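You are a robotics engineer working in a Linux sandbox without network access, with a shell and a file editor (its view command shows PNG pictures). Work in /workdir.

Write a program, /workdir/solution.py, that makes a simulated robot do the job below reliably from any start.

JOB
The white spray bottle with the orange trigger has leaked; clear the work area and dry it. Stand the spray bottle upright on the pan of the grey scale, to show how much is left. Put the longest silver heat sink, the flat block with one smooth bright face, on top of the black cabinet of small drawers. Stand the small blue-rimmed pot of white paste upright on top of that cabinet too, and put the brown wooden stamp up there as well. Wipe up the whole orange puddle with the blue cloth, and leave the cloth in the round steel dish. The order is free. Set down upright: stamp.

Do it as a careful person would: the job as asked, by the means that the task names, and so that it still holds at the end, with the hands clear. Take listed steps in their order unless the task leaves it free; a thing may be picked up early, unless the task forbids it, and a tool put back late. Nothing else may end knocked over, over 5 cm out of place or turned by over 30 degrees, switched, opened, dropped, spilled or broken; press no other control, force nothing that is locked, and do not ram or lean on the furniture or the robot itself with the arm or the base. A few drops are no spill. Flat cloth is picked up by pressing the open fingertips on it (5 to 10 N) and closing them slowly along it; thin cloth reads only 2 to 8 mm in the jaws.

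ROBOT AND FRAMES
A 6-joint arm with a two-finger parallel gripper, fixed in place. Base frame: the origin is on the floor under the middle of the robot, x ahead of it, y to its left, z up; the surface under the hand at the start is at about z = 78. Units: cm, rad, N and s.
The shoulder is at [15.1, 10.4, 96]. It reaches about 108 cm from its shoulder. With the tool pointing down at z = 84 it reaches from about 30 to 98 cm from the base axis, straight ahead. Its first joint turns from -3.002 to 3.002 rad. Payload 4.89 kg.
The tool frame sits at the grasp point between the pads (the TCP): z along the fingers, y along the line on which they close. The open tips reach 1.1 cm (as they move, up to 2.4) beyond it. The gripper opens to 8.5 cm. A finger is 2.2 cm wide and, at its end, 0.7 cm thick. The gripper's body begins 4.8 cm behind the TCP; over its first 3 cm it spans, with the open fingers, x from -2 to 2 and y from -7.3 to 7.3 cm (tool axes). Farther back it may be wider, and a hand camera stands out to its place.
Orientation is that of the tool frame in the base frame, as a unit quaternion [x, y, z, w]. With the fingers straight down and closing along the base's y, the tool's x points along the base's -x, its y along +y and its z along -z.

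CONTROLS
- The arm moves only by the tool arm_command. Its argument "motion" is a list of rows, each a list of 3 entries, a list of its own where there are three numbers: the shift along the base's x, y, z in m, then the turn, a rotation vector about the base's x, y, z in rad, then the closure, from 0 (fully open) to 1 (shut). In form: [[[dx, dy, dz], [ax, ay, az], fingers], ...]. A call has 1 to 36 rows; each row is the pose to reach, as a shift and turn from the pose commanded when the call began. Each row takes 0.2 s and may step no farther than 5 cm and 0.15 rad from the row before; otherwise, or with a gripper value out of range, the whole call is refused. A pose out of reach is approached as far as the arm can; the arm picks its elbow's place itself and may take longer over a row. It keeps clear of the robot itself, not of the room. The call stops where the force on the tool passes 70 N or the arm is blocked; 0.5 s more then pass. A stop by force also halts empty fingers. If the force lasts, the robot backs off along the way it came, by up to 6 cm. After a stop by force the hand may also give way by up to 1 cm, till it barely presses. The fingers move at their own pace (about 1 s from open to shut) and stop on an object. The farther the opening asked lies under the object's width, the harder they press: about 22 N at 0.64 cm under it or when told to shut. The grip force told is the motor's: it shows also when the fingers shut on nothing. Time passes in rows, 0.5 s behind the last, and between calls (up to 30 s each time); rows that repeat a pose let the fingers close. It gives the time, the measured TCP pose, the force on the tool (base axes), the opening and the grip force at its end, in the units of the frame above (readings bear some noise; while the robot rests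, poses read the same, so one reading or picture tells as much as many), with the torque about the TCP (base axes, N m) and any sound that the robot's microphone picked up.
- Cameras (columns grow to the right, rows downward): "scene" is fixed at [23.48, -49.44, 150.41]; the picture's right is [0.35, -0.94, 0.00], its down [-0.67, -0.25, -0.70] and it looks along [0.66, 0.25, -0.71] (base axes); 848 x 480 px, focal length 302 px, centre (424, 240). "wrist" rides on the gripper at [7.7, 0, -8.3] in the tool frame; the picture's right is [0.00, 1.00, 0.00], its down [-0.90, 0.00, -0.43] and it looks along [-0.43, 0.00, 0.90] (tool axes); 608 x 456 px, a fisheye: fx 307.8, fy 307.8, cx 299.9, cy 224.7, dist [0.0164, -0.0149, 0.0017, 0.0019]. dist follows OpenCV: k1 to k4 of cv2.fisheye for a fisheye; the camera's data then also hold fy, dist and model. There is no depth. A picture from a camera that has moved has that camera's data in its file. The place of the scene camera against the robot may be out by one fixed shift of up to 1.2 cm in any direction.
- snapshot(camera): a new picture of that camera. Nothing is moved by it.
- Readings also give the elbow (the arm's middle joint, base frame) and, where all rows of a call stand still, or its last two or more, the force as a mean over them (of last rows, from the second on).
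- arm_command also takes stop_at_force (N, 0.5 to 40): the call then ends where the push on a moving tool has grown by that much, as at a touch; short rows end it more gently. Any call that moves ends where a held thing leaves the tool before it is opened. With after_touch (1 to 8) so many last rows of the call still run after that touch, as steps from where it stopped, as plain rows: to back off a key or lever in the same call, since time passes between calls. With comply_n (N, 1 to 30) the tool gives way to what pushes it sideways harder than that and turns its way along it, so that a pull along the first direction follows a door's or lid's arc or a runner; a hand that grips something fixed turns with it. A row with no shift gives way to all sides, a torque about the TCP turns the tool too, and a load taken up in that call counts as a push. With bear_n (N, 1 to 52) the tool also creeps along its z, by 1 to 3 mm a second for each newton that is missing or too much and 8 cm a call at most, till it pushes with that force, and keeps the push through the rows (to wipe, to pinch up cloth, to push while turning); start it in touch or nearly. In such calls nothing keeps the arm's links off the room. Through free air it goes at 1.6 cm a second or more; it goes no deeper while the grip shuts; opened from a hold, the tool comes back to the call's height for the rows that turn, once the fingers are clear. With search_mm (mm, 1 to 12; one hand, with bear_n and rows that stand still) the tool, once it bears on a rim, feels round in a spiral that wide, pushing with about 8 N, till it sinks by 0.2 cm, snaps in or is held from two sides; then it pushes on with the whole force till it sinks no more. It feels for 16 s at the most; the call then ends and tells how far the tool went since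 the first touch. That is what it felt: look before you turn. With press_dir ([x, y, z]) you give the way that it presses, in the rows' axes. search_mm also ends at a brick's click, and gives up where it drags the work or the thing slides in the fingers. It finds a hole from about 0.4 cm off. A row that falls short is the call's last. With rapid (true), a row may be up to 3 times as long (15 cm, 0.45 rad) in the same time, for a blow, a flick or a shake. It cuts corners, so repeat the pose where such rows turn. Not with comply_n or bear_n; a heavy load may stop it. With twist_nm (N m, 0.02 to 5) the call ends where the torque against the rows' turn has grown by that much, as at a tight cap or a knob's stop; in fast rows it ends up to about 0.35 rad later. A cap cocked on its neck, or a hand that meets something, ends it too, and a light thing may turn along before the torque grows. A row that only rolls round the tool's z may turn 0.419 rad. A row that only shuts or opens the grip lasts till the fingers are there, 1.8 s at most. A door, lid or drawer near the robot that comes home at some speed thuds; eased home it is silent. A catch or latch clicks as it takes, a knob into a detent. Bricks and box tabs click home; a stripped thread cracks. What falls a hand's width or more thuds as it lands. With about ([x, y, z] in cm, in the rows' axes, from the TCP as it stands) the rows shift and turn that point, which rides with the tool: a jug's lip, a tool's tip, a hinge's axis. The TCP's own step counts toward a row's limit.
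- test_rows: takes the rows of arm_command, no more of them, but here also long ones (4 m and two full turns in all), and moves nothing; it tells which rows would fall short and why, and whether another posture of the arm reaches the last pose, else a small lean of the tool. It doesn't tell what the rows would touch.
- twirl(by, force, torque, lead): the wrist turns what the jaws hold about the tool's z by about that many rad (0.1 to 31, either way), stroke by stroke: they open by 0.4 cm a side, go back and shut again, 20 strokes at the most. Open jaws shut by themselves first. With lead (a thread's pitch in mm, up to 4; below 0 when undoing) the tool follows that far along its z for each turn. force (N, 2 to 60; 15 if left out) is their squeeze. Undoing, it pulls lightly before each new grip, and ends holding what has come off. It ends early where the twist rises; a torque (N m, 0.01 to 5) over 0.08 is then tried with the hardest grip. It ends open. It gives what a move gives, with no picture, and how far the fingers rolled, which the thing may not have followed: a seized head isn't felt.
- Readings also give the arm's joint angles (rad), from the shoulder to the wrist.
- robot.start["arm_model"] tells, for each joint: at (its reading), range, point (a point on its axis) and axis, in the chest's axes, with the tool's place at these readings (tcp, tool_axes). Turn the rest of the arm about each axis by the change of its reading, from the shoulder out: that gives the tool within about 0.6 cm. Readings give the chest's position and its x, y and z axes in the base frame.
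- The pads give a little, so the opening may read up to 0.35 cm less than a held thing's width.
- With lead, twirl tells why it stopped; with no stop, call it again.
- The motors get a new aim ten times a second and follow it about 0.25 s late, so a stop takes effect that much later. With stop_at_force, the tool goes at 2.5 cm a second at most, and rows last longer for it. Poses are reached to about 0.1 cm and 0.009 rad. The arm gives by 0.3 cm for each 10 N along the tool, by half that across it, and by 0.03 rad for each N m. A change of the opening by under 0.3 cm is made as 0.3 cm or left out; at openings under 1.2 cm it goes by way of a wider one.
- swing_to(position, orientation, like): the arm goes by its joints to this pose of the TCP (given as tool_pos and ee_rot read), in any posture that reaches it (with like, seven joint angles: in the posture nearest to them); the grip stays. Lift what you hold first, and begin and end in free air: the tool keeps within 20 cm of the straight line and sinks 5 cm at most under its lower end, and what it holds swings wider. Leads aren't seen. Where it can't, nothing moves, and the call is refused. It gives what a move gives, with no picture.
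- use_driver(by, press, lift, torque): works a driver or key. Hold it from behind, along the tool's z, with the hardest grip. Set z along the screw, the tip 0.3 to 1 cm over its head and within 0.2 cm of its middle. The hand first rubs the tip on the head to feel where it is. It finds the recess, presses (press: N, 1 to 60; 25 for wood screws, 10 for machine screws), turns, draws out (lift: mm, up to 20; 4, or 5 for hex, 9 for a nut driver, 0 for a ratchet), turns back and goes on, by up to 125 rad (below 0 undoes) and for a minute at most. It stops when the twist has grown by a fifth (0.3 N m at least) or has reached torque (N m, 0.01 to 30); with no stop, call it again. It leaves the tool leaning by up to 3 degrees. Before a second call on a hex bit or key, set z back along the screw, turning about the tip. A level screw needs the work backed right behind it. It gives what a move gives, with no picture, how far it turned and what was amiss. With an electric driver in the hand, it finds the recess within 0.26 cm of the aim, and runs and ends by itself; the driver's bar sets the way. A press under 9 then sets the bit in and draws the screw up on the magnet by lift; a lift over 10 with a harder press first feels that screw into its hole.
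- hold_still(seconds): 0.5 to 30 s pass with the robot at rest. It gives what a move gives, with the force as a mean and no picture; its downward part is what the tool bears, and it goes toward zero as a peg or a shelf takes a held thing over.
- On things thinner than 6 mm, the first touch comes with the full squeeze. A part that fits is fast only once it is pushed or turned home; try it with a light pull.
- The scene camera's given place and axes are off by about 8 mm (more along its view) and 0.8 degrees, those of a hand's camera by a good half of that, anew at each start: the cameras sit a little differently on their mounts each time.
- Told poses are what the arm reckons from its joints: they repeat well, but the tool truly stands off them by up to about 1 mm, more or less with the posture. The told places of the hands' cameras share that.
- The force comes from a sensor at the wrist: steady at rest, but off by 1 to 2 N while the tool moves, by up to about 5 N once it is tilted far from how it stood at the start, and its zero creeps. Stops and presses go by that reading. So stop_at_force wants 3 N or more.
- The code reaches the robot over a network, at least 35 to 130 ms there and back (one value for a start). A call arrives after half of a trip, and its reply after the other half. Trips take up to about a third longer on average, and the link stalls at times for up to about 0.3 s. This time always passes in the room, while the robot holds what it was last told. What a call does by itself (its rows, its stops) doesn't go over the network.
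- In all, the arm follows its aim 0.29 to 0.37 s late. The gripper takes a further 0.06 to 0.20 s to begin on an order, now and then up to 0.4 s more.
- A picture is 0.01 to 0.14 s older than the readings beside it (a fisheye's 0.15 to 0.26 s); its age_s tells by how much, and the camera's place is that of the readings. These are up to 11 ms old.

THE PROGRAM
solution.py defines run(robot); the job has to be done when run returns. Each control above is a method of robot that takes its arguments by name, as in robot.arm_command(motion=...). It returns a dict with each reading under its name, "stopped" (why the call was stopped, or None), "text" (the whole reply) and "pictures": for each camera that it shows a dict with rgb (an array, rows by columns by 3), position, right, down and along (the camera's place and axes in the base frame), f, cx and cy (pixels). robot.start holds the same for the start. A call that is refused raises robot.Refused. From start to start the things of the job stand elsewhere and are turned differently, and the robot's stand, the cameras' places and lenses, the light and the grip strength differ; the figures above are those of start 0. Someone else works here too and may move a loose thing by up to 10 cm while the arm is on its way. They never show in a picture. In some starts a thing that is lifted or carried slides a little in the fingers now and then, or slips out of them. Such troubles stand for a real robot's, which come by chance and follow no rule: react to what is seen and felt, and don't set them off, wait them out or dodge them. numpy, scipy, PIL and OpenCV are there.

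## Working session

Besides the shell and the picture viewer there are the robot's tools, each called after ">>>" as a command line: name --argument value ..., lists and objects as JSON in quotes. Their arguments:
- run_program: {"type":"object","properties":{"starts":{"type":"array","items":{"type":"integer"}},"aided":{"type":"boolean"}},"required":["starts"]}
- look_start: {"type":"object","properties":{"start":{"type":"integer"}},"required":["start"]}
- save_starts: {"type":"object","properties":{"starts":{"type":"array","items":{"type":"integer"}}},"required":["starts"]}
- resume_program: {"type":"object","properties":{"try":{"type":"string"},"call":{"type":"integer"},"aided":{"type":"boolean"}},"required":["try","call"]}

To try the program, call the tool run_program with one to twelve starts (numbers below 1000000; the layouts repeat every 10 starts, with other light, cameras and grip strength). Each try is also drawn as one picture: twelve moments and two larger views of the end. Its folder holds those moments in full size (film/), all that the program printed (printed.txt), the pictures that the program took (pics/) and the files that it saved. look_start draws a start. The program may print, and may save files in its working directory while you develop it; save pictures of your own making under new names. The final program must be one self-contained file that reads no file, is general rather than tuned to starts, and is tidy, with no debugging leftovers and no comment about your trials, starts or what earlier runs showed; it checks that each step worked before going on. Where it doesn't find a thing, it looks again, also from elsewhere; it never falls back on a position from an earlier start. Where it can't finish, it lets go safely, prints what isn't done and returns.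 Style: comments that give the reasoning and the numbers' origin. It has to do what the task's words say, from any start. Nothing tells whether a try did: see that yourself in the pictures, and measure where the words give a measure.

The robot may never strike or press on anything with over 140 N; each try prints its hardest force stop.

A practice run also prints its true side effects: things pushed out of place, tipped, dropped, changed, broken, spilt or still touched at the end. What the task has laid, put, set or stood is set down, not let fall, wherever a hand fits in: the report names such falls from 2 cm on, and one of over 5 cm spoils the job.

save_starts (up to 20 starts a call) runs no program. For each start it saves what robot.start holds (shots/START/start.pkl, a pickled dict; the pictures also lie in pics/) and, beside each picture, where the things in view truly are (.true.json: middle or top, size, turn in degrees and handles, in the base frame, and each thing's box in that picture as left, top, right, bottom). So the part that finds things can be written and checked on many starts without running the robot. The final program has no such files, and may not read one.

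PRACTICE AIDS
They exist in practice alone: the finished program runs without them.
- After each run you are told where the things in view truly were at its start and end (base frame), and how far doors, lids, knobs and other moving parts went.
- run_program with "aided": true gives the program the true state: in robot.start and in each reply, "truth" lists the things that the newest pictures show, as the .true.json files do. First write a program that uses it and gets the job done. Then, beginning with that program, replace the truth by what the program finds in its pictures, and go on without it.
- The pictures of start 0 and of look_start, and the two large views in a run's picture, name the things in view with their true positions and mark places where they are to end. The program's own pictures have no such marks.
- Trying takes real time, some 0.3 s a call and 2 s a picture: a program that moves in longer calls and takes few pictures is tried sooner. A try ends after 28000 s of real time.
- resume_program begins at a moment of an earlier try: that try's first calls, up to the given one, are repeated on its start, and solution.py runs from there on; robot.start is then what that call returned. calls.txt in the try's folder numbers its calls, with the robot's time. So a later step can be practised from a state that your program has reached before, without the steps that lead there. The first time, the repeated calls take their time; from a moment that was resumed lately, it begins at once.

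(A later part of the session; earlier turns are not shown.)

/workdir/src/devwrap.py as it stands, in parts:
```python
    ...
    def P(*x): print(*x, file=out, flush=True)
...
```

```bash
cd /workdir && cat src/cloth.py src/main.py src/devwrap.py src/stress.py
```

```text
# --------------------------------------------------------------------------------------
# The cloth and the puddle
# --------------------------------------------------------------------------------------
CLOTH_HIGH = BENCH_Z + 32       # held by its middle, the 32 cm cloth hangs 23 cm at most
WAD_SPREAD = 13.0               # cloth that lies within this radius hangs short enough for the dish
# Balls round the held wad, in the tool's axes: its corners hang under the camera, its fold sticks out opposite.
WAD = np.array([(6, 0, 9, 5), (-6, 0, 4, 4)], float)
# The corners touch down first and stay, as the hand draws on and sinks; then it doubles back over them.
FOLD = ((-9, 0, 26), (-9, 0, 20), (-1, 0, 10), (8, 0, 7), (8, 0, 11), (2, 0, 11), (-2, 0, 7))
# The wad hangs wider than the dish. Circling on the way down draws each corner over the rim in turn.
STOW = [(5 * math.cos(2 * math.pi * turn) - 1, 5 * math.sin(2 * math.pi * turn), 22 - 2.5 * turn)
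        for turn in np.linspace(0, 4, 33)] + [(-1.5, 0, 9)]
WIPES = 5


class Wiper:
    """Folds the cloth into a wad, wipes up the puddle with it and leaves it in the dish.

    Spread out, or merely hanging from its middle, the cloth is too large for the 13 cm dish.
    """
    task = "the puddle wiped up and the cloth in the dish"

    def __init__(self, scene):
        self.scene, self.arm = scene, scene.arm
        # Cloth can hang over the bench's edge, so it is sought 6 cm beyond.
        self.grid = Grid(joined(*(scene.bench + shift[:2] for shift in ring(6, 0))), 0.25)
        cloth = self.cloth_places(scene.views, BENCH_Z)
        self.place = middle_of(cloth if len(cloth) else scene.bench)        # where the cloth was last
        self.wipes = 0
        self.stowings = 0

    def run(self):
        """Returns whether anything had to be done."""
        arm, scene = self.arm, self.scene
        if DISH.name not in scene.things:
            scene.find(DISH)
        # Where the bottle stood there may be more of the puddle than the first pictures showed.
        views = [scene.look(at) for at in SECOND_SURVEY] if scene.spill is None else scene.look_at(scene.spill)
        scene.puddle = joined(scene.puddle, scene.wet_places(views))
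        last = None
        for attempt in range(TRIES + 1):
            cloth, views = self.find_cloth()
            wet = len(scene.puddle) and self.wipes < WIPES
            if not wet and self.in_dish(views):
                break
            if attempt == TRIES:
                raise Failed(f"{TRIES} attempts didn't get the cloth into the dish")
            spread = np.percentile(np.linalg.norm(cloth - self.place[:2], axis=1), 99)
            P('  cloth', self.place.round(1), cloth.mean(0).round(1), 'area', len(cloth) / 16, 'spread', round(spread, 1), 'wet', len(scene.puddle) / 16, last)
            try:
                self.pinch(cloth)
                if last == "stowed" or last != "folded" and spread > WAD_SPREAD:
                    self.place, last = self.fold(), "folded"
                else:
                    self.dry()
                    self.place, last = self.stow(), "stowed"
            except Lost:
                arm.set_gap(FULL_GAP)
                self.place, last = arm.pose.at_height(BENCH_Z).p, None
        if last == "stowed":
            self.tamp()
        if len(scene.puddle) or not self.wipes:
            raise Failed("orange is left on the bench" if self.wipes else "the puddle can't be found")
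        return attempt > 0

    def cloth_places(self, views, z):
        """The places (x, y) at the height z that the cloth covers from all sides."""
        share, seen = self.grid.share(views, "cloth", z)
        blue = ndimage.binary_opening((share > 0.6) & (seen >= 2), iterations=2)
        patch = ndimage.binary_fill_holes(largest_patch(blue))
        return self.grid.xy[patch & (patch.sum() * self.grid.cell ** 2 > 50)]   # the tightest wad covers twice that

    def find_cloth(self):
        """The cloth's places and the views that show it: looks where it was last, then over the whole bench."""
        for poses in ((), SURVEY[:6], SECOND_SURVEY):
            if poses:
                cloth = self.cloth_places([self.scene.look(at) for at in poses], BENCH_Z + 2)
                if not len(cloth):
                    continue
                self.place = middle_of(cloth)
            views = self.scene.look_at(self.place)
            cloth = self.cloth_places(views, BENCH_Z + 2)
            # Farther off than someone would move it, a part of it may be out of the pictures.
            if len(cloth) and level_distance(middle_of(cloth), self.place) < 12:
                self.place = middle_of(cloth)
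                return cloth, views
        raise Failed("the cloth can't be found")

    def in_dish(self, views):
        """Whether the dish's rim is seen round the cloth, with no more than a corner sticking out."""
        dish = self.scene.things[DISH.name]
        rim = settled(dish._replace(shape=RIM), views)
        cloth = self.cloth_places(views, BENCH_Z + 5)
        outside = (np.linalg.norm(cloth - rim.p[:2], axis=1) > 7.5).sum() * self.grid.cell ** 2
        P('  in_dish rim', round(rim.score, 2), (rim.p - dish.p).round(1), 'area', len(cloth) / 16, 'outside', outside)
        if rim.merit < 0:       # someone has moved the dish
            self.scene.seek(DISH, views)
            return False
        self.scene.things[DISH.name] = dish._replace(p=rim.p)
        # A corner covers about 25 square cm. Each further stowing is a risk, so it is given more leeway.
        return len(cloth) and outside < min(15 + 15 * self.stowings, 60)

    def pinch(self, cloth):
        """Presses the open fingertips on the cloth's middle, shuts them slowly along it and lifts it."""
        arm, dish = self.arm, self.scene.things[DISH.name]
        if level_distance(self.place, dish.p) < 5:
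            at, gap = Pose(dish.p), 6.0         # the dish's floor is 9.6 cm wide
        else:
            obstacles = Obstacles(self.scene)
            places = [self.place[:2], *cloth[::len(cloth) // 40]]
            poses = [pose(*place, BENCH_Z, yaw) for place in places for yaw in (0, 45, -45, -90)]
            at, gap = cheapest((obstacles.crowding([at.shifted(z=z) for z in (2.5, 8, 16)]) + abs(at.yaw) / 100
                                + level_distance(at.p, self.place) / 5, at) for at in poses), FULL_GAP
        arm.set_gap(gap)
        arm.travel(at.shifted(z=12), CLOTH_HIGH)
        if not (arm.move(at.shifted(z=6), step=1, stop_at_force=6) or arm.move(at, step=0.4, stop_at_force=6)):
            raise Failed("the bench isn't felt under the cloth")
        arm.grip([arm.closure] * 3 + np.linspace(arm.closure, 1, 11)[1:].tolist() + [1.0] * 3, bear_n=8)
        arm.move(at.at_height(CLOTH_HIGH), step=3)
        if not arm.holding:
            raise Lost

    def fold(self):
        """Lays the hanging cloth down on open bench, gathered and doubled; returns the place."""
        arm = self.arm
        lane = Obstacles(self.scene).open_place(arm.pose.p, 15, shun=("orange",))
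        path = [Pose(lane + offset) for offset in FOLD]
        arm.travel(path[0], CLOTH_HIGH)
        arm.move(*path[1:], step=2.5)
        arm.set_gap(FULL_GAP)
        return lane

    def poses_beside(self, place):
        """Poses 18 cm to either side of a place, from where the held cloth doesn't hide it; the freest first."""
        obstacles = Obstacles(self.scene)
        poses = [pose(place[0] + 6, place[1] + side, CLOTH_HIGH) for side in (18, -18)]
        costs = [obstacles.crowding([at], WAD) + level_distance(at.p, HUB) / 100 for at in poses]
        return [poses[k] for k in np.argsort(costs) if costs[k] < max(1.5, min(costs) + 0.1)]

    def dry(self):
        """Wipes, and looks from the sides, until no more of the puddle shows."""
        scene = self.scene
        while len(scene.puddle) and self.wipes < WIPES:
            middle, radius = cv2.minEnclosingCircle(scene.puddle.astype(np.float32))
            self.wipe(middle, max(radius - 0.5, 1.5))
            self.wipes += 1
            scene.puddle = scene.wet_places([scene.look(at, CLOTH_HIGH) for at in self.poses_beside(middle)])
            P('  wet', len(scene.puddle) / 16, scene.puddle.mean(0) if len(scene.puddle) else '')

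    def wipe(self, middle, radius):
        """One turn round the puddle's edge, then a spiral inward, so that nothing is smeared out."""
        arm = self.arm
        start = pose(middle[0] + radius, middle[1], BENCH_Z)
        arm.travel(start.shifted(z=16), CLOTH_HIGH)
        arm.move(start.shifted(z=8), step=2)
        arm.move(start, step=0.4, stop_at_force=5)
        turns = np.arange(0, 1 + radius / 2, 0.1)       # 2 cm from turn to turn: a fingertip's width
        radii, angles = np.minimum(radius, radius - 2 * (turns - 1)), 2 * np.pi * turns
        arm.move(*(pose(middle[0] + r * math.cos(a), middle[1] + r * math.sin(a), arm.pose.p[2])
                   for r, a in zip(radii, angles)), step=1.6, bear_n=8)
        arm.move(arm.pose.at_height(CLOTH_HIGH), step=3)

    def stow(self):
        """Lowers the wad into the dish and lets go; returns the place."""
        arm, scene = self.arm, self.scene
        dish = scene.things[DISH.name]
        for at in self.poses_beside(dish.p) + [pose(dish.p[0] + 14, dish.p[1] + 28, HIGH), Pose(HUB, -45)]:
            views = [scene.look(at, CLOTH_HIGH)]
            seen = scene.confirm(dish, views) or scene.seek(DISH, views)
            if seen:
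                break
        else:
            del scene.things[DISH.name]
            raise Failed("the dish can't be found")
        obstacles = Obstacles(scene, seen)
        paths = [[Pose(seen.p + turn_z(yaw) @ offset, yaw) for offset in STOW] for yaw in range(-90, 91, 30)]
        path = cheapest((obstacles.crowding(path[::3], WAD[1:]) + abs(path[0].yaw) / 200, path) for path in paths)
        arm.travel(path[0], CLOTH_HIGH)
        arm.move(*path[1:], step=3)
        arm.move(path[-1].at_height(BENCH_Z + 3.5), step=0.5, stop_at_force=10)
        arm.set_gap(6.0)
        arm.move(arm.pose.shifted(z=9), step=2)
        arm.set_gap(FULL_GAP)
        self.stowings += 1
        return seen.p

    def tamp(self):
        """Presses the wad down into the dish."""
        arm, floor = self.arm, Pose(self.scene.things[DISH.name].p)
        arm.travel(floor.shifted(z=14), CLOTH_HIGH)
        arm.set_gap(3.0)
        arm.move(floor.shifted(z=3), step=0.5, stop_at_force=15)
        arm.move(floor.shifted(z=14), step=2)
        arm.set_gap(FULL_GAP)


def middle_of(places):
    """The point of the bench halfway between the extremes of these places (x, y)."""
    return np.append((places.min(0) + places.max(0)) / 2, BENCH_Z)


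# --------------------------------------------------------------------------------------
# The job
# --------------------------------------------------------------------------------------
ROUNDS = 3


def run(robot):
    arm = Arm(robot)
    scene = Scene(arm)
    try:
        scene.survey()
    except (Failed, robot.Refused) as error:
        print(f"Nothing is done: {error}")
        return
    # The solid things go first, which clears the bench for the cloth.
    jobs = [Mover(scene, shape) for shape in GOALS] + [Wiper(scene)]
    # Each job looks before it acts, so a round in which none has to act is the final check.
    for _ in range(ROUNDS):
        acted, undone = False, []
        for job in jobs:
            try:
                acted |= job.run()
            except (Failed, robot.Refused) as error:
                undone.append(f"Not done: {job.task} ({error})")
                P('  FAILED', undone[-1])
                arm.let_go_safely()
        if not acted and not undone:
            break
    print("\n".join(undone) or "The job is done.")


# ---- development logging (not part of the final program)
import pickle, traceback, sys
_run = run
def run(robot):
    out = open('log.txt', 'w'); L = []; TRU = {}
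    def P(*x): print(*x, file=out, flush=True)
    globals()['P'] = P
    def who():
        f = sys._getframe(2); n = []
        while f:
            if f.f_code.co_name not in ('command', 'move', 'run', '<listcomp>', '<genexpr>', 'look') and f.f_globals is globals(): n.append(f.f_code.co_name)
            f = f.f_back
        return '<'.join(n[:3])
    class R:
        start = robot.start; Refused = robot.Refused; last = robot.start; n = 0
        def __getattr__(self, k):
            def call(**kw):
                r = getattr(robot, k)(**kw); self.n += 1
                if k == 'snapshot':
                    L.append(dict(pictures=r['pictures'], truth=r.get('truth', []), reading={a: self.last[a] for a in ('tool_pos', 'ee_rot', 'finger_gap')}, tag=who(), call=self.n))
                    P(f'#{self.n} view {len(L)-1}', who())
                    for t in r.get('truth', []):
                        if 'centre' in t and t['name'] in TRU and 'small heat' not in t['name'] and 'trigger' not in t['name'] and 'drawer' not in t['name'] and np.linalg.norm(np.subtract(t['centre'], TRU[t['name']])) > 0.3: P('  TRUE', t['name'], TRU[t['name']], '->', t['centre'], 'yaw', t.get('yaw'), 'tilt', t.get('tilt'), t.get('top_z', ''))
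                        if 'cloth' in t['name'] and 'steel dish' in TRU and np.hypot(*np.subtract(t['centre'], TRU['steel dish'])[:2]) < 12: P('  CLOTH', np.subtract(t['centre'], TRU['steel dish']).round(1), 'top', t['top_z'], [(round(float(np.hypot(*np.subtract(c, TRU['steel dish'])[:2])), 1), c[2]) for c in t['own_corners']])
                        if 'centre' in t: TRU[t['name']] = t['centre']
                elif 'tool_pos' in r:
                    self.last = r
                    extra = [l for l in r['text'].split('\n') if 'sound' in l or 'hear' in l or 'microph' in l]
                    if k != 'hold_still' or extra: P(f"#{self.n} {r['time_s']:.0f}s", who(), np.round(r['tool_pos'], 1).tolist(), 'Fz', r['force'][2], 'gap', r['finger_gap'], ('STOP ' + r['stopped'][:110]) if r['stopped'] else '', extra or '')
                return r
            return call
    note = Scene.note; NM = {v: k for k, v in globals().items() if isinstance(v, Shape)}
    def _note(self, t):
        r = note(self, t); P('  note', NM[t.shape], t.p.round(1).tolist(), round(t.yaw), round(t.score, 2)); return r
    Scene.note = _note
    try: _run(R())
    except Exception: traceback.print_exc(file=out); traceback.print_exc(); out.flush()
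    pickle.dump(dict(start={k: v for k, v in robot.start.items()}, views=L), open('log.pkl', 'wb'))
MODE, DROPS = 'path', 2
def run(robot):
    arm = Arm(robot); scene = Scene(arm); scene.survey()
    rng = np.random.default_rng(int(robot.start["pictures"]["wrist"]["rgb"].sum()))
    plain = arm.command; state = dict(left=0, shape=None)
    def command(rows, **options):
        f = sys._getframe(1); names = []
        while f: names.append(f.f_code.co_name); f = f.f_back
        if MODE == 'path' and arm.holding and state['left'] and names[1:3] == ['travel', 'deliver'] and len(rows) > 4:
            state['left'] -= 1
            k = int(rng.integers(1, len(rows))); rows = [list(r) for r in rows[:k + 3]]
            for r in rows[k:]: r[2] = max(0, 1 - (arm.gap + 1.5) / 8.5)
            P('  DROP', state['shape'].name, (arm.pose.p + np.array(rows[k][0]) * 100).round(1).tolist())
            arm.reading = robot.arm_command(motion=rows); arm.holding = False
            raise Lost
        return plain(rows, **options)
    arm.command = command
    def tip(mover):
        thing = scene.find(mover.shape); ob = Obstacles(scene, thing); grip = GRIPS[thing.shape]
        lean = {BOTTLE: 0}.get(thing.shape, 35)
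        g = mover.pick(thing, cheapest(list(mover.grasps(thing, ob, lean, setback(grip.hold[2], lean, grip.width), thing.yaw))))
        if not g: return
        place = ob.open_place(np.array([rng.uniform(45, 68), rng.uniform(-15, 30), 78]), 12, ('orange', 'cloth'))
        for _ in range(200):
            to = Pose(place + (0, 0, 24 if thing.shape is BOTTLE else rng.uniform(14, 22)), rng.uniform(-150, 150), rng.uniform(-40, 40) if thing.shape is BOTTLE else rng.uniform(-85, -20))
            if thing.shape is BOTTLE and abs(to.lean) < 22: continue
            if ob.crowding([to, to.shifted(z=10), g.at_height(112).toward(to.at_height(112), .5)]) < .5: break
        arm.travel(to, 112); arm.set_gap(FULL_GAP); P('  DROP', thing.shape.name, to)
        scene.things[thing.shape.name] = thing._replace(p=np.append(arm.pose.p[:2], 78))
    for shape in GOALS:
        state.update(left=DROPS, shape=shape); mover = Mover(scene, shape)
        if MODE == 'tip':
            try: tip(mover)
            except Lost: arm.set_gap(FULL_GAP)
        try: mover.run()
        except (Failed, robot.Refused) as error:
            P('  FAILED', shape.name, error); print('FAILED', shape.name, error); arm.let_go_safely()
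    for shape in GOALS:
        try: P('  FINAL', shape.name, Mover(scene, shape).arrived(scene.find(shape)))
        except Failed as error: P('  FINAL', shape.name, error)
```

```bash
cd /workdir && cat > build.sh <<'E'
#!/bin/bash
# usage: build.sh main_file [dev]
cd /workdir
if [ -n "$2" ]; then
cat src/head.py src/arm.py src/vision.py src/calib.py src/scene.py src/job.py src/cloth.py src/$1.py src/devwrap.py > solution.py
else
cat src/head.py src/arm.py src/vision.py src/calib.py src/scene.py src/job.py src/cloth.py src/$1.py | grep -v '^ *P(' > solution.py
fi
python3 -m py_compile solution.py && wc -l solution.py
E
./build.sh main && grep -n '\bP(' solution.py; cp solution.py v/solution_020.py; df -h /workdir | tail -1; du -sh runs
```

```text
1407 solution.py
/dev/vda        252G  4.6G   77G   6% /
3.2G	runs
```

>>> run_program --starts '[100,101,102,103,104,105,106,107,108,109]'

```text
start 100: the program ran to its end; ended at 402 s after 226 calls; force stops 0; side effects: none; picture: runs/020_start100/film.png
truly, at the start (base frame, cm): bench cleaner bottle middle [48.5, -5.0, 89.2], turned 47.0 degrees; parts scale pan top [71.8, -31.0, 79.8], turned -90.0 degrees; long heat sink middle [61.3, -5.5, 79.4], turned -5.0 degrees; small parts cabinet top top [94.0, 7.0, 108.0], turned -90.0 degrees; thermal paste pot middle [67.6, 14.6, 79.7], turned 129.0 degrees; rubber stamp middle [73.5, 39.5, 81.3], turned -90.0 degrees; microfibre cloth middle [48.1, 39.9, 78.3], its own corners [[31.6, 56.8, 78.3], [31.3, 24.5, 78.4], [63.6, 23.7, 78.3], [63.8, 55.9, 78.5]], 100% lying open; steel dish middle [40.9, -34.4, 80.5], turned -131.0 degrees; bench cleaner bottle trigger middle [46.4, -7.3, 96.0], turned to -0.0 degrees (shut 0.0, open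 20.0)
truly, at the end (base frame, cm): bench cleaner bottle middle [70.6, -31.2, 91.0], turned 0.0 degrees; long heat sink middle [93.8, 7.1, 109.4], turned 0.0 degrees; small parts cabinet top top [94.0, 7.0, 108.0], turned -90.0 degrees; thermal paste pot middle [93.4, -6.0, 109.7], turned 129.0 degrees; rubber stamp middle [93.2, 20.0, 111.3], turned -132.0 degrees; microfibre cloth middle [41.0, -34.3, 82.0], its own corners [[36.0, -32.4, 80.3], [36.2, -33.9, 78.6], [39.3, -33.4, 78.6], [44.1, -35.7, 78.7]], 13% lying open; steel dish middle [40.7, -34.4, 80.5], turned -131.0 degrees
truly, parts that move: bench cleaner bottle trigger turns from 0 (shut) to 20 (open) degrees: -0 at the start, -0 to -0 on the way, -0 at the end; desk fan vanes turns from 0 (shut) to 180 (open) degrees: 0 at the start, 0 to 0 on the way, 0 at the end; top left small parts cabinet drawer slides from 0 (shut) to 125 (open) mm: 0 at the start, 0 to 0 on the way, 0 at the end; top second small parts cabinet drawer slides from 0 (shut) to 125 (open) mm: 0 at the start, 0 to 0 on the way, 0 at the end; second left small parts cabinet drawer slides from 0 (shut) to 125 (open) mm: 0 at the start, 0 to 0 on the way, 0 at the end; second second small parts cabinet drawer slides from 0 (shut) to 125 (open) mm: 0 at the start, 0 to 0 on the way, 0 at the end; top third small parts cabinet drawer slides from 0 (shut) to 125 (open) mm: 0 at the start, 0 to 0 on the way, 0 at the end; top right small parts cabinet drawer slides from 0 (shut) to 125 (open) mm: 0 at the start, 0 to 0 on the way, 0 at the end
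The job is done.

start 101: the program ran to its end; ended at 412 s after 226 calls; force stops 0; side effects: none; picture: runs/020_start101/film.png
truly, at the start (base frame, cm): bench cleaner bottle middle [41.5, -11.3, 89.2], turned -65.0 degrees; parts scale pan top [71.8, -36.0, 79.8], turned -90.0 degrees; long heat sink middle [53.5, -12.8, 79.4], turned 131.0 degrees; small parts cabinet top top [94.0, 2.0, 108.0], turned -90.0 degrees; thermal paste pot middle [82.4, 18.0, 79.7], turned -169.0 degrees; rubber stamp middle [73.5, 34.5, 81.3], turned -90.0 degrees; microfibre cloth middle [48.1, 34.9, 78.3], its own corners [[31.6, 51.8, 78.3], [31.3, 19.5, 78.4], [63.6, 18.7, 78.3], [63.8, 50.9, 78.5]], 100% lying open; steel dish middle [39.6, -42.0, 80.5], turned 101.0 degrees; bench cleaner bottle trigger middle [40.2, -8.6, 96.0], turned to -0.0 degrees (shut 0.0, open 20.0)
truly, at the end (base frame, cm): bench cleaner bottle middle [70.5, -35.9, 91.0], turned -1.0 degrees; parts scale pan top [71.8, -36.0, 79.8], turned -90.0 degrees; long heat sink middle [93.8, 2.2, 109.4], turned -180.0 degrees; small parts cabinet top top [94.0, 2.0, 108.0], turned -90.0 degrees; thermal paste pot middle [93.3, -10.8, 109.7], turned -169.0 degrees; rubber stamp middle [93.1, 15.2, 111.3], turned -105.0 degrees; microfibre cloth middle [39.7, -41.5, 82.3], its own corners [[39.3, -45.5, 78.8], [40.1, -43.4, 78.6], [41.6, -41.8, 78.7], [36.6, -34.3, 82.1]], 15% lying open; steel dish middle [39.6, -42.0, 80.5], turned 101.0 degrees
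truly, parts that move: bench cleaner bottle trigger turns from 0 (shut) to 20 (open) degrees: -0 at the start, -0 to -0 on the way, -0 at the end; desk fan vanes turns from 0 (shut) to 180 (open) degrees: 0 at the start, 0 to 0 on the way, 0 at the end; top left small parts cabinet drawer slides from 0 (shut) to 125 (open) mm: 0 at the start, 0 to 0 on the way, 0 at the end; top second small parts cabinet drawer slides from 0 (shut) to 125 (open) mm: 0 at the start, 0 to 0 on the way, 0 at the end; second left small parts cabinet drawer slides from 0 (shut) to 125 (open) mm: 0 at the start, 0 to 0 on the way, 0 at the end; top third small parts cabinet drawer slides from 0 (shut) to 125 (open) mm: 0 at the start, 0 to 0 on the way, 0 at the end; top right small parts cabinet drawer slides from 0 (shut) to 125 (open) mm: 0 at the start, 0 to 0 on the way, 0 at the end; second third small parts cabinet drawer slides from 0 (shut) to 125 (open) mm: 0 at the start, 0 to 0 on the way, 0 at the end
The job is done.

start 102: the program ran to its end; ended at 401 s after 226 calls; force stops 0; side effects: none; picture: runs/020_start102/film.png
truly, at the start (base frame, cm): bench cleaner bottle middle [31.4, -16.7, 89.2], turned -46.0 degrees; parts scale pan top [61.8, -36.0, 79.8], turned -90.0 degrees; long heat sink middle [48.4, -17.3, 79.4], turned 163.0 degrees; small parts cabinet top top [84.0, 2.0, 108.0], turned -90.0 degrees; thermal paste pot middle [65.0, 20.6, 79.7], turned -136.0 degrees; rubber stamp middle [63.5, 34.5, 81.3], turned -90.0 degrees; microfibre cloth middle [38.1, 34.9, 78.3], its own corners [[21.6, 51.9, 78.3], [21.3, 19.5, 78.4], [53.6, 18.7, 78.3], [53.8, 51.0, 78.5]], 100% lying open; steel dish middle [31.6, -39.0, 80.5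], turned -86.0 degrees; bench cleaner bottle trigger middle [29.3, -14.5, 96.0], turned to -0.0 degrees (shut 0.0, open 20.0)
truly, at the end (base frame, cm): bench cleaner bottle middle [60.5, -35.8, 91.0], turned 0.0 degrees; long heat sink middle [83.7, 2.2, 109.4], turned -180.0 degrees; thermal paste pot middle [83.4, -10.7, 109.7], turned -135.0 degrees; microfibre cloth middle [31.6, -38.4, 81.9], its own corners [[27.6, -39.9, 78.6], [28.2, -38.7, 78.6], [31.9, -37.7, 78.6], [29.9, -38.3, 78.9]], 12% lying open; steel dish middle [31.6, -38.8, 80.5], turned -87.0 degrees; bench cleaner bottle trigger middle [57.4, -35.8, 97.8], turned to -0.0 degrees (shut 0.0, open 20.0)
truly, parts that move: bench cleaner bottle trigger turns from 0 (shut) to 20 (open) degrees: -0 at the start, -0 to -0 on the way, -0 at the end; desk fan vanes turns from 0 (shut) to 180 (open) degrees: 0 at the start, 0 to 0 on the way, 0 at the end; top left small parts cabinet drawer slides from 0 (shut) to 125 (open) mm: 0 at the start, 0 to 0 on the way, 0 at the end; top second small parts cabinet drawer slides from 0 (shut) to 125 (open) mm: 0 at the start, 0 to 0 on the way, 0 at the end; second left small parts cabinet drawer slides from 0 (shut) to 125 (open) mm: 0 at the start, 0 to 0 on the way, 0 at the end; second second small parts cabinet drawer slides from 0 (shut) to 125 (open) mm: 0 at the start, 0 to 0 on the way, 0 at the end; third left small parts cabinet drawer slides from 0 (shut) to 125 (open) mm: 0 at the start, 0 to 0 on the way, 0 at the end; top third small parts cabinet drawer slides from 0 (shut) to 125 (open) mm: 0 at the start, 0 to 0 on the way, 0 at the end
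The job is done.

start 103: the program ran to its end; ended at 412 s after 225 calls; force stops 0; side effects: none; picture: runs/020_start103/film.png
truly, at the start (base frame, cm): bench cleaner bottle middle [42.8, -23.4, 89.2], turned 37.0 degrees; parts scale pan top [71.8, -41.0, 79.8], turned -90.0 degrees; long heat sink middle [41.0, -9.5, 79.4], turned 102.0 degrees; small parts cabinet top top [94.0, -3.0, 108.0], turned -90.0 degrees; thermal paste pot middle [82.5, 9.4, 79.7], turned -92.0 degrees; rubber stamp middle [73.5, 29.5, 81.3], turned -90.0 degrees; microfibre cloth middle [48.1, 29.9, 78.3], its own corners [[31.6, 46.8, 78.3], [31.3, 14.5, 78.4], [63.6, 13.7, 78.3], [63.8, 45.9, 78.5]], 100% lying open; steel dish middle [42.5, -46.9, 80.5], turned -170.0 degrees; bench cleaner bottle trigger middle [40.4, -25.2, 96.0], turned to -0.0 degrees (shut 0.0, open 20.0)
truly, at the end (base frame, cm): bench cleaner bottle middle [70.4, -41.0, 91.0], turned 0.0 degrees; parts scale pan top [71.8, -41.0, 79.8], turned -90.0 degrees; long heat sink middle [93.6, -3.2, 109.4], turned 180.0 degrees; small parts cabinet top top [94.0, -3.0, 108.0], turned -90.0 degrees; thermal paste pot middle [93.3, -16.2, 109.7], turned -91.0 degrees; rubber stamp middle [93.4, 9.7, 111.3], turned -104.0 degrees; microfibre cloth middle [43.0, -46.1, 81.8], its own corners [[43.9, -44.0, 78.6], [41.3, -46.1, 78.7], [40.8, -47.5, 78.7], [45.7, -43.1, 79.2]], 13% lying open; steel dish middle [42.5, -46.6, 80.5], turned -170.0 degrees; bench cleaner bottle trigger middle [67.3, -41.0, 97.8], turned to -0.0 degrees (shut 0.0, open 20.0)
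truly, parts that move: bench cleaner bottle trigger turns from 0 (shut) to 20 (open) degrees: -0 at the start, -0 to -0 on the way, -0 at the end; desk fan vanes turns from 0 (shut) to 180 (open) degrees: 0 at the start, 0 to 0 on the way, 0 at the end; top left small parts cabinet drawer slides from 0 (shut) to 125 (open) mm: 0 at the start, 0 to 0 on the way, 0 at the end; second left small parts cabinet drawer slides from 0 (shut) to 125 (open) mm: 0 at the start, 0 to 0 on the way, 0 at the end; top second small parts cabinet drawer slides from 0 (shut) to 125 (open) mm: 0 at the start, 0 to 0 on the way, 0 at the end; top third small parts cabinet drawer slides from 0 (shut) to 125 (open) mm: 0 at the start, 0 to 0 on the way, 0 at the end; top right small parts cabinet drawer slides from 0 (shut) to 125 (open) mm: 0 at the start, 0 to 0 on the way, 0 at the end; second second small parts cabinet drawer slides from 0 (shut) to 125 (open) mm: 0 at the start, 0 to 0 on the way, 0 at the end
The job is done.

start 104: the program ran to its end; ended at 433 s after 240 calls; force stops 0; side effects: none; picture: runs/020_start104/film.png
truly, at the start (base frame, cm): bench cleaner bottle middle [45.9, -17.8, 89.2], turned 80.0 degrees; parts scale pan top [71.8, -36.0, 79.8], turned -90.0 degrees; long heat sink middle [37.0, -13.2, 79.4], turned -97.0 degrees; small parts cabinet top top [94.0, 2.0, 108.0], turned -90.0 degrees; thermal paste pot middle [76.5, 16.9, 79.7], turned -55.0 degrees; rubber stamp middle [73.5, 34.5, 81.3], turned -90.0 degrees; microfibre cloth middle [48.1, 34.9, 78.3], its own corners [[31.6, 51.8, 78.3], [31.3, 19.5, 78.4], [63.6, 18.7, 78.3], [63.8, 50.9, 78.5]], 100% lying open; steel dish middle [45.0, -33.7, 80.5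], turned -116.0 degrees
truly, at the end (base frame, cm): bench cleaner bottle middle [70.6, -35.9, 91.0], turned 0.0 degrees; long heat sink middle [93.6, 2.0, 109.4], turned -180.0 degrees; small parts cabinet top top [94.0, 2.0, 108.0], turned -90.0 degrees; thermal paste pot middle [93.3, -11.0, 109.7], turned -57.0 degrees; microfibre cloth middle [45.1, -33.6, 82.0], its own corners [[45.5, -35.0, 78.7], [41.2, -31.5, 78.6], [44.2, -29.1, 78.9], [47.0, -32.4, 79.6]], 15% lying open; steel dish middle [45.0, -33.7, 80.5], turned -116.0 degrees; bench cleaner bottle trigger middle [67.6, -35.9, 97.8], turned to -0.0 degrees (shut 0.0, open 20.0)
truly, parts that move: bench cleaner bottle trigger turns from 0 (shut) to 20 (open) degrees: -0 at the start, -0 to -0 on the way, -0 at the end; desk fan vanes turns from 0 (shut) to 180 (open) degrees: 0 at the start, 0 to 0 on the way, 0 at the end; top left small parts cabinet drawer slides from 0 (shut) to 125 (open) mm: 0 at the start, 0 to 0 on the way, 0 at the end; top second small parts cabinet drawer slides from 0 (shut) to 125 (open) mm: 0 at the start, 0 to 0 on the way, 0 at the end; second left small parts cabinet drawer slides from 0 (shut) to 125 (open) mm: 0 at the start, 0 to 0 on the way, 0 at the end; top third small parts cabinet drawer slides from 0 (shut) to 125 (open) mm: 0 at the start, 0 to 0 on the way, 0 at the end; top right small parts cabinet drawer slides from 0 (shut) to 125 (open) mm: 0 at the start, 0 to 0 on the way, 0 at the end; second third small parts cabinet drawer slides from 0 (shut) to 125 (open) mm: 0 at the start, 0 to 0 on the way, 0 at the end
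The job is done.

start 105: the program ran to its end; ended at 416 s after 226 calls; force stops 0; side effects: none; picture: runs/020_start105/film.png
truly, at the start (base frame, cm): bench cleaner bottle middle [40.9, -24.2, 89.2], turned -3.0 degrees; parts scale pan top [71.8, -41.0, 79.8], turned -90.0 degrees; long heat sink middle [59.9, -19.3, 79.4], turned -94.0 degrees; small parts cabinet top top [94.0, -3.0, 108.0], turned -90.0 degrees; thermal paste pot middle [72.9, 20.3, 79.7], turned 104.0 degrees; rubber stamp middle [73.5, 29.5, 81.3], turned -90.0 degrees; microfibre cloth middle [48.1, 29.9, 78.3], its own corners [[31.6, 46.8, 78.3], [31.3, 14.5, 78.4], [63.6, 13.7, 78.3], [63.8, 45.9, 78.5]], 100% lying open; steel dish middle [48.0, -44.4, 80.5], turned -24.0 degrees
truly, at the end (base frame, cm): bench cleaner bottle middle [70.0, -41.2, 91.0], turned 0.0 degrees; parts scale pan top [71.8, -41.0, 79.8], turned -90.0 degrees; long heat sink middle [93.6, -3.0, 109.4], turned -180.0 degrees; small parts cabinet top top [94.0, -3.0, 108.0], turned -90.0 degrees; thermal paste pot middle [93.3, -15.9, 109.7], turned 59.0 degrees; rubber stamp middle [93.3, 10.0, 111.3], turned -103.0 degrees; microfibre cloth middle [47.5, -44.1, 82.3], its own corners [[46.5, -45.2, 78.7], [50.0, -47.0, 78.6], [43.9, -46.7, 80.2], [51.1, -44.8, 78.7]], 12% lying open; steel dish middle [48.0, -44.4, 80.5], turned -24.0 degrees; bench cleaner bottle trigger middle [66.9, -41.2, 97.8], turned to -0.0 degrees (shut 0.0, open 20.0)
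truly, parts that move: bench cleaner bottle trigger turns from 0 (shut) to 20 (open) degrees: -0 at the start, -0 to -0 on the way, -0 at the end; desk fan vanes turns from 0 (shut) to 180 (open) degrees: 0 at the start, 0 to 0 on the way, 0 at the end; top left small parts cabinet drawer slides from 0 (shut) to 125 (open) mm: 0 at the start, 0 to 0 on the way, 0 at the end; second left small parts cabinet drawer slides from 0 (shut) to 125 (open) mm: 0 at the start, 0 to 0 on the way, 0 at the end; top second small parts cabinet drawer slides from 0 (shut) to 125 (open) mm: 0 at the start, 0 to 0 on the way, 0 at the end; top third small parts cabinet drawer slides from 0 (shut) to 125 (open) mm: 0 at the start, 0 to 0 on the way, 0 at the end; top right small parts cabinet drawer slides from 0 (shut) to 125 (open) mm: 0 at the start, 0 to 0 on the way, 0 at the end; second second small parts cabinet drawer slides from 0 (shut) to 125 (open) mm: 0 at the start, 0 to 0 on the way, 0 at the end
The job is done.

start 106: the program ran to its end; ended at 407 s after 226 calls; force stops 0; side effects: none; picture: runs/020_start106/film.png
truly, at the start (base frame, cm): bench cleaner bottle middle [42.4, -14.2, 89.2], turned -107.0 degrees; parts scale pan top [71.8, -36.0, 79.8], turned -90.0 degrees; long heat sink middle [61.3, -4.3, 79.4], turned -86.0 degrees; small parts cabinet top top [94.0, 2.0, 108.0], turned -90.0 degrees; thermal paste pot middle [80.1, 7.1, 79.7], turned -19.0 degrees; rubber stamp middle [73.5, 34.5, 81.3], turned -90.0 degrees; microfibre cloth middle [48.1, 34.9, 78.3], its own corners [[31.6, 51.9, 78.3], [31.3, 19.5, 78.4], [63.6, 18.7, 78.3], [63.8, 51.0, 78.5]], 100% lying open; steel dish middle [42.2, -42.3, 80.5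], turned 118.0 degrees; bench cleaner bottle trigger middle [43.3, -11.3, 96.0], turned to -0.0 degrees (shut 0.0, open 20.0)
truly, at the end (base frame, cm): bench cleaner bottle middle [72.6, -35.9, 91.0], turned 180.0 degrees; parts scale pan top [71.8, -36.0, 79.8], turned -90.0 degrees; long heat sink middle [93.5, 2.1, 109.4], turned 0.0 degrees; thermal paste pot middle [93.2, -10.9, 109.7], turned -19.0 degrees; rubber stamp middle [93.1, 15.0, 111.3], turned -106.0 degrees; microfibre cloth middle [42.3, -41.8, 82.3], its own corners [[39.3, -45.7, 78.7], [41.9, -45.3, 78.6], [38.1, -44.2, 80.7], [43.2, -43.1, 78.9]], 12% lying open; steel dish middle [42.2, -42.3, 80.5], turned 119.0 degrees
truly, parts that move: bench cleaner bottle trigger turns from 0 (shut) to 20 (open) degrees: -0 at the start, -0 to -0 on the way, -0 at the end; desk fan vanes turns from 0 (shut) to 180 (open) degrees: 0 at the start, 0 to 0 on the way, 0 at the end; top left small parts cabinet drawer slides from 0 (shut) to 125 (open) mm: 0 at the start, 0 to 0 on the way, 0 at the end; top second small parts cabinet drawer slides from 0 (shut) to 125 (open) mm: 0 at the start, 0 to 0 on the way, 0 at the end; second left small parts cabinet drawer slides from 0 (shut) to 125 (open) mm: 0 at the start, 0 to 0 on the way, 0 at the end; top third small parts cabinet drawer slides from 0 (shut) to 125 (open) mm: 0 at the start, 0 to 0 on the way, 0 at the end; top right small parts cabinet drawer slides from 0 (shut) to 125 (open) mm: 0 at the start, 0 to 0 on the way, 0 at the end; second third small parts cabinet drawer slides from 0 (shut) to 125 (open) mm: 0 at the start, 0 to 0 on the way, 0 at the end
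The job is done.

start 107: the program ran to its end; ended at 433 s after 243 calls; force stops 0; side effects: none; picture: runs/020_start107/film.png
truly, at the start (base frame, cm): bench cleaner bottle middle [31.1, -19.6, 89.2], turned 58.0 degrees; parts scale pan top [61.8, -36.0, 79.8], turned -90.0 degrees; long heat sink middle [43.6, -22.1, 79.4], turned 168.0 degrees; small parts cabinet top top [84.0, 2.0, 108.0], turned -90.0 degrees; thermal paste pot middle [39.1, 14.4, 79.7], turned 7.0 degrees; rubber stamp middle [63.5, 34.5, 81.3], turned -90.0 degrees; microfibre cloth middle [38.1, 34.9, 78.3], its own corners [[21.6, 51.8, 78.3], [21.3, 19.5, 78.4], [53.6, 18.7, 78.3], [53.8, 51.0, 78.5]], 100% lying open; steel dish middle [33.7, -42.1, 80.5], turned -154.0 degrees
truly, at the end (base frame, cm): bench cleaner bottle middle [60.7, -36.3, 91.0], turned 0.0 degrees; long heat sink middle [83.5, 2.0, 109.4], turned -180.0 degrees; small parts cabinet top top [84.0, 2.0, 108.0], turned -90.0 degrees; thermal paste pot middle [83.2, -11.0, 109.7], turned 23.0 degrees; rubber stamp middle [83.1, 15.0, 111.3], turned -106.0 degrees; microfibre cloth middle [33.6, -41.5, 82.2], its own corners [[30.7, -44.5, 78.7], [33.7, -47.5, 81.8], [37.2, -45.1, 78.8], [32.5, -34.8, 78.8]], 15% lying open; steel dish middle [33.7, -42.1, 80.5], turned -154.0 degrees; bench cleaner bottle trigger middle [57.6, -36.3, 97.8], turned to -0.0 degrees (shut 0.0, open 20.0)
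truly, parts that move: bench cleaner bottle trigger turns from 0 (shut) to 20 (open) degrees: -0 at the start, -0 to -0 on the way, -0 at the end; desk fan vanes turns from 0 (shut) to 180 (open) degrees: 0 at the start, 0 to 0 on the way, 0 at the end; top left small parts cabinet drawer slides from 0 (shut) to 125 (open) mm: 0 at the start, 0 to 0 on the way, 0 at the end; top second small parts cabinet drawer slides from 0 (shut) to 125 (open) mm: 0 at the start, 0 to 0 on the way, 0 at the end; second left small parts cabinet drawer slides from 0 (shut) to 125 (open) mm: 0 at the start, 0 to 0 on the way, 0 at the end; second second small parts cabinet drawer slides from 0 (shut) to 125 (open) mm: 0 at the start, 0 to 0 on the way, 0 at the end; third left small parts cabinet drawer slides from 0 (shut) to 125 (open) mm: 0 at the start, 0 to 0 on the way, 0 at the end; top third small parts cabinet drawer slides from 0 (shut) to 125 (open) mm: 0 at the start, 0 to 0 on the way, 0 at the end
The job is done.

start 108: the program ran to its end; ended at 412 s after 226 calls; force stops 0; side effects: none; picture: runs/020_start108/film.png
truly, at the start (base frame, cm): bench cleaner bottle middle [33.8, -23.0, 89.2], turned 120.0 degrees; parts scale pan top [66.8, -31.0, 79.8], turned -90.0 degrees; long heat sink middle [56.1, -17.6, 79.4], turned -8.0 degrees; small parts cabinet top top [89.0, 7.0, 108.0], turned -90.0 degrees; thermal paste pot middle [74.4, 3.7, 79.7], turned 13.0 degrees; rubber stamp middle [68.5, 39.5, 81.3], turned -90.0 degrees; microfibre cloth middle [43.1, 39.9, 78.3], its own corners [[26.6, 56.8, 78.3], [26.3, 24.5, 78.4], [58.6, 23.7, 78.3], [58.8, 56.0, 78.5]], 100% lying open; steel dish middle [37.9, -39.2, 80.5],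 turned -163.0 degrees
truly, at the end (base frame, cm): bench cleaner bottle middle [67.4, -31.2, 91.0], turned 180.0 degrees; long heat sink middle [88.7, 7.0, 109.4], turned 0.0 degrees; small parts cabinet top top [89.0, 7.0, 108.0], turned -90.0 degrees; thermal paste pot middle [88.3, -5.9, 109.7], turned 26.0 degrees; rubber stamp middle [88.0, 20.0, 111.3], turned -130.0 degrees; microfibre cloth middle [37.5, -38.2, 82.0], its own corners [[36.6, -39.3, 78.6], [36.4, -42.4, 78.6], [38.8, -39.2, 78.7], [39.5, -39.7, 78.7]], 12% lying open; steel dish middle [37.8, -38.7, 80.5], turned -162.0 degrees; lid middle [28.5, -55.5, 78.5], turned -90.0 degrees
truly, parts that move: bench cleaner bottle trigger turns from 0 (shut) to 20 (open) degrees: -0 at the start, -0 to -0 on the way, -0 at the end; top left small parts cabinet drawer slides from 0 (shut) to 125 (open) mm: 0 at the start, 0 to 0 on the way, 0 at the end; desk fan vanes turns from 0 (shut) to 180 (open) degrees: 0 at the start, 0 to 0 on the way, 0 at the end; top second small parts cabinet drawer slides from 0 (shut) to 125 (open) mm: 0 at the start, 0 to 0 on the way, 0 at the end; second left small parts cabinet drawer slides from 0 (shut) to 125 (open) mm: 0 at the start, 0 to 0 on the way, 0 at the end; second second small parts cabinet drawer slides from 0 (shut) to 125 (open) mm: 0 at the start, 0 to 0 on the way, 0 at the end; top third small parts cabinet drawer slides from 0 (shut) to 125 (open) mm: 0 at the start, 0 to 0 on the way, 0 at the end; third left small parts cabinet drawer slides from 0 (shut) to 125 (open) mm: 0 at the start, 0 to 0 on the way, 0 at the end
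The job is done.

start 109: the program ran to its end; ended at 451 s after 243 calls; force stops 0; side effects: none; picture: runs/020_start109/film.png
truly, at the start (base frame, cm): bench cleaner bottle middle [45.7, -16.0, 89.2], turned -21.0 degrees; parts scale pan top [71.8, -36.0, 79.8], turned -90.0 degrees; long heat sink middle [60.4, -15.0, 79.4], turned 34.0 degrees; small parts cabinet top top [94.0, 2.0, 108.0], turned -90.0 degrees; thermal paste pot middle [78.4, 8.1, 79.7], turned -148.0 degrees; rubber stamp middle [73.5, 34.5, 81.3], turned -90.0 degrees; microfibre cloth middle [48.1, 34.9, 78.3], its own corners [[31.6, 51.8, 78.3], [31.3, 19.5, 78.4], [63.6, 18.7, 78.3], [63.8, 50.9, 78.5]], 100% lying open; steel dish middle [45.8, -43.5, 80.5], turned 123.0 degrees
truly, at the end (base frame, cm): bench cleaner bottle middle [70.5, -36.0, 91.0], turned 0.0 degrees; long heat sink middle [93.7, 1.9, 109.4], turned 1.0 degrees; small parts cabinet top top [94.0, 2.0, 108.0], turned -90.0 degrees; thermal paste pot middle [93.3, -11.0, 109.7], turned -159.0 degrees; rubber stamp middle [93.2, 15.0, 111.3], turned -105.0 degrees; microfibre cloth middle [45.7, -43.2, 82.0], its own corners [[41.5, -46.2, 80.5], [41.1, -43.2, 80.4], [44.5, -44.0, 79.0], [45.0, -41.8, 78.6]], 12% lying open; steel dish middle [45.8, -43.5, 80.5], turned 123.0 degrees; bench cleaner bottle trigger middle [67.4, -35.9, 97.8], turned to -0.0 degrees (shut 0.0, open 20.0)
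truly, parts that move: bench cleaner bottle trigger turns from 0 (shut) to 20 (open) degrees: -0 at the start, -0 to -0 on the way, -0 at the end; desk fan vanes turns from 0 (shut) to 180 (open) degrees: 0 at the start, 0 to 0 on the way, 0 at the end; top left small parts cabinet drawer slides from 0 (shut) to 125 (open) mm: 0 at the start, 0 to 0 on the way, 0 at the end; top second small parts cabinet drawer slides from 0 (shut) to 125 (open) mm: 0 at the start, 0 to 0 on the way, 0 at the end; second left small parts cabinet drawer slides from 0 (shut) to 125 (open) mm: 0 at the start, 0 to 0 on the way, 0 at the end; top third small parts cabinet drawer slides from 0 (shut) to 125 (open) mm: 0 at the start, 0 to 0 on the way, 0 at the end; top right small parts cabinet drawer slides from 0 (shut) to 125 (open) mm: 0 at the start, 0 to 0 on the way, 0 at the end; second third small parts cabinet drawer slides from 0 (shut) to 125 (open) mm: 0 at the start, 0 to 0 on the way, 0 at the end
The job is done.
```

```bash
cd /workdir && ls runs/020_start102 runs/020_start102/film | head -40; ls runs/020_start102/pics | tail -8; for s in 104 107 109; do echo == $s; grep -n -i 'left the tool\|stop' runs/020_start$s/calls.txt | head -20; done; head -5 runs/020_start104/calls.txt
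```

```text
runs/020_start102:
calls.txt
film
film.png
pics
printed.txt
solution.py

runs/020_start102/film:
00_0s.png
01_19s.png
02_51s.png
03_75s.png
04_100s.png
05_126s.png
06_159s.png
07_190s.png
08_231s.png
09_276s.png
10_347s.png
11_401s.png
252_wrist.json
252_wrist.png
255_wrist.json
255_wrist.png
258_wrist.json
258_wrist.png
261_wrist.json
261_wrist.png
== 104
== 107
== 109
1 4.7 s arm_command
2 5.7 s hold_still
3 5.8 s snapshot
4 8.0 s arm_command
5 9.1 s hold_still
```

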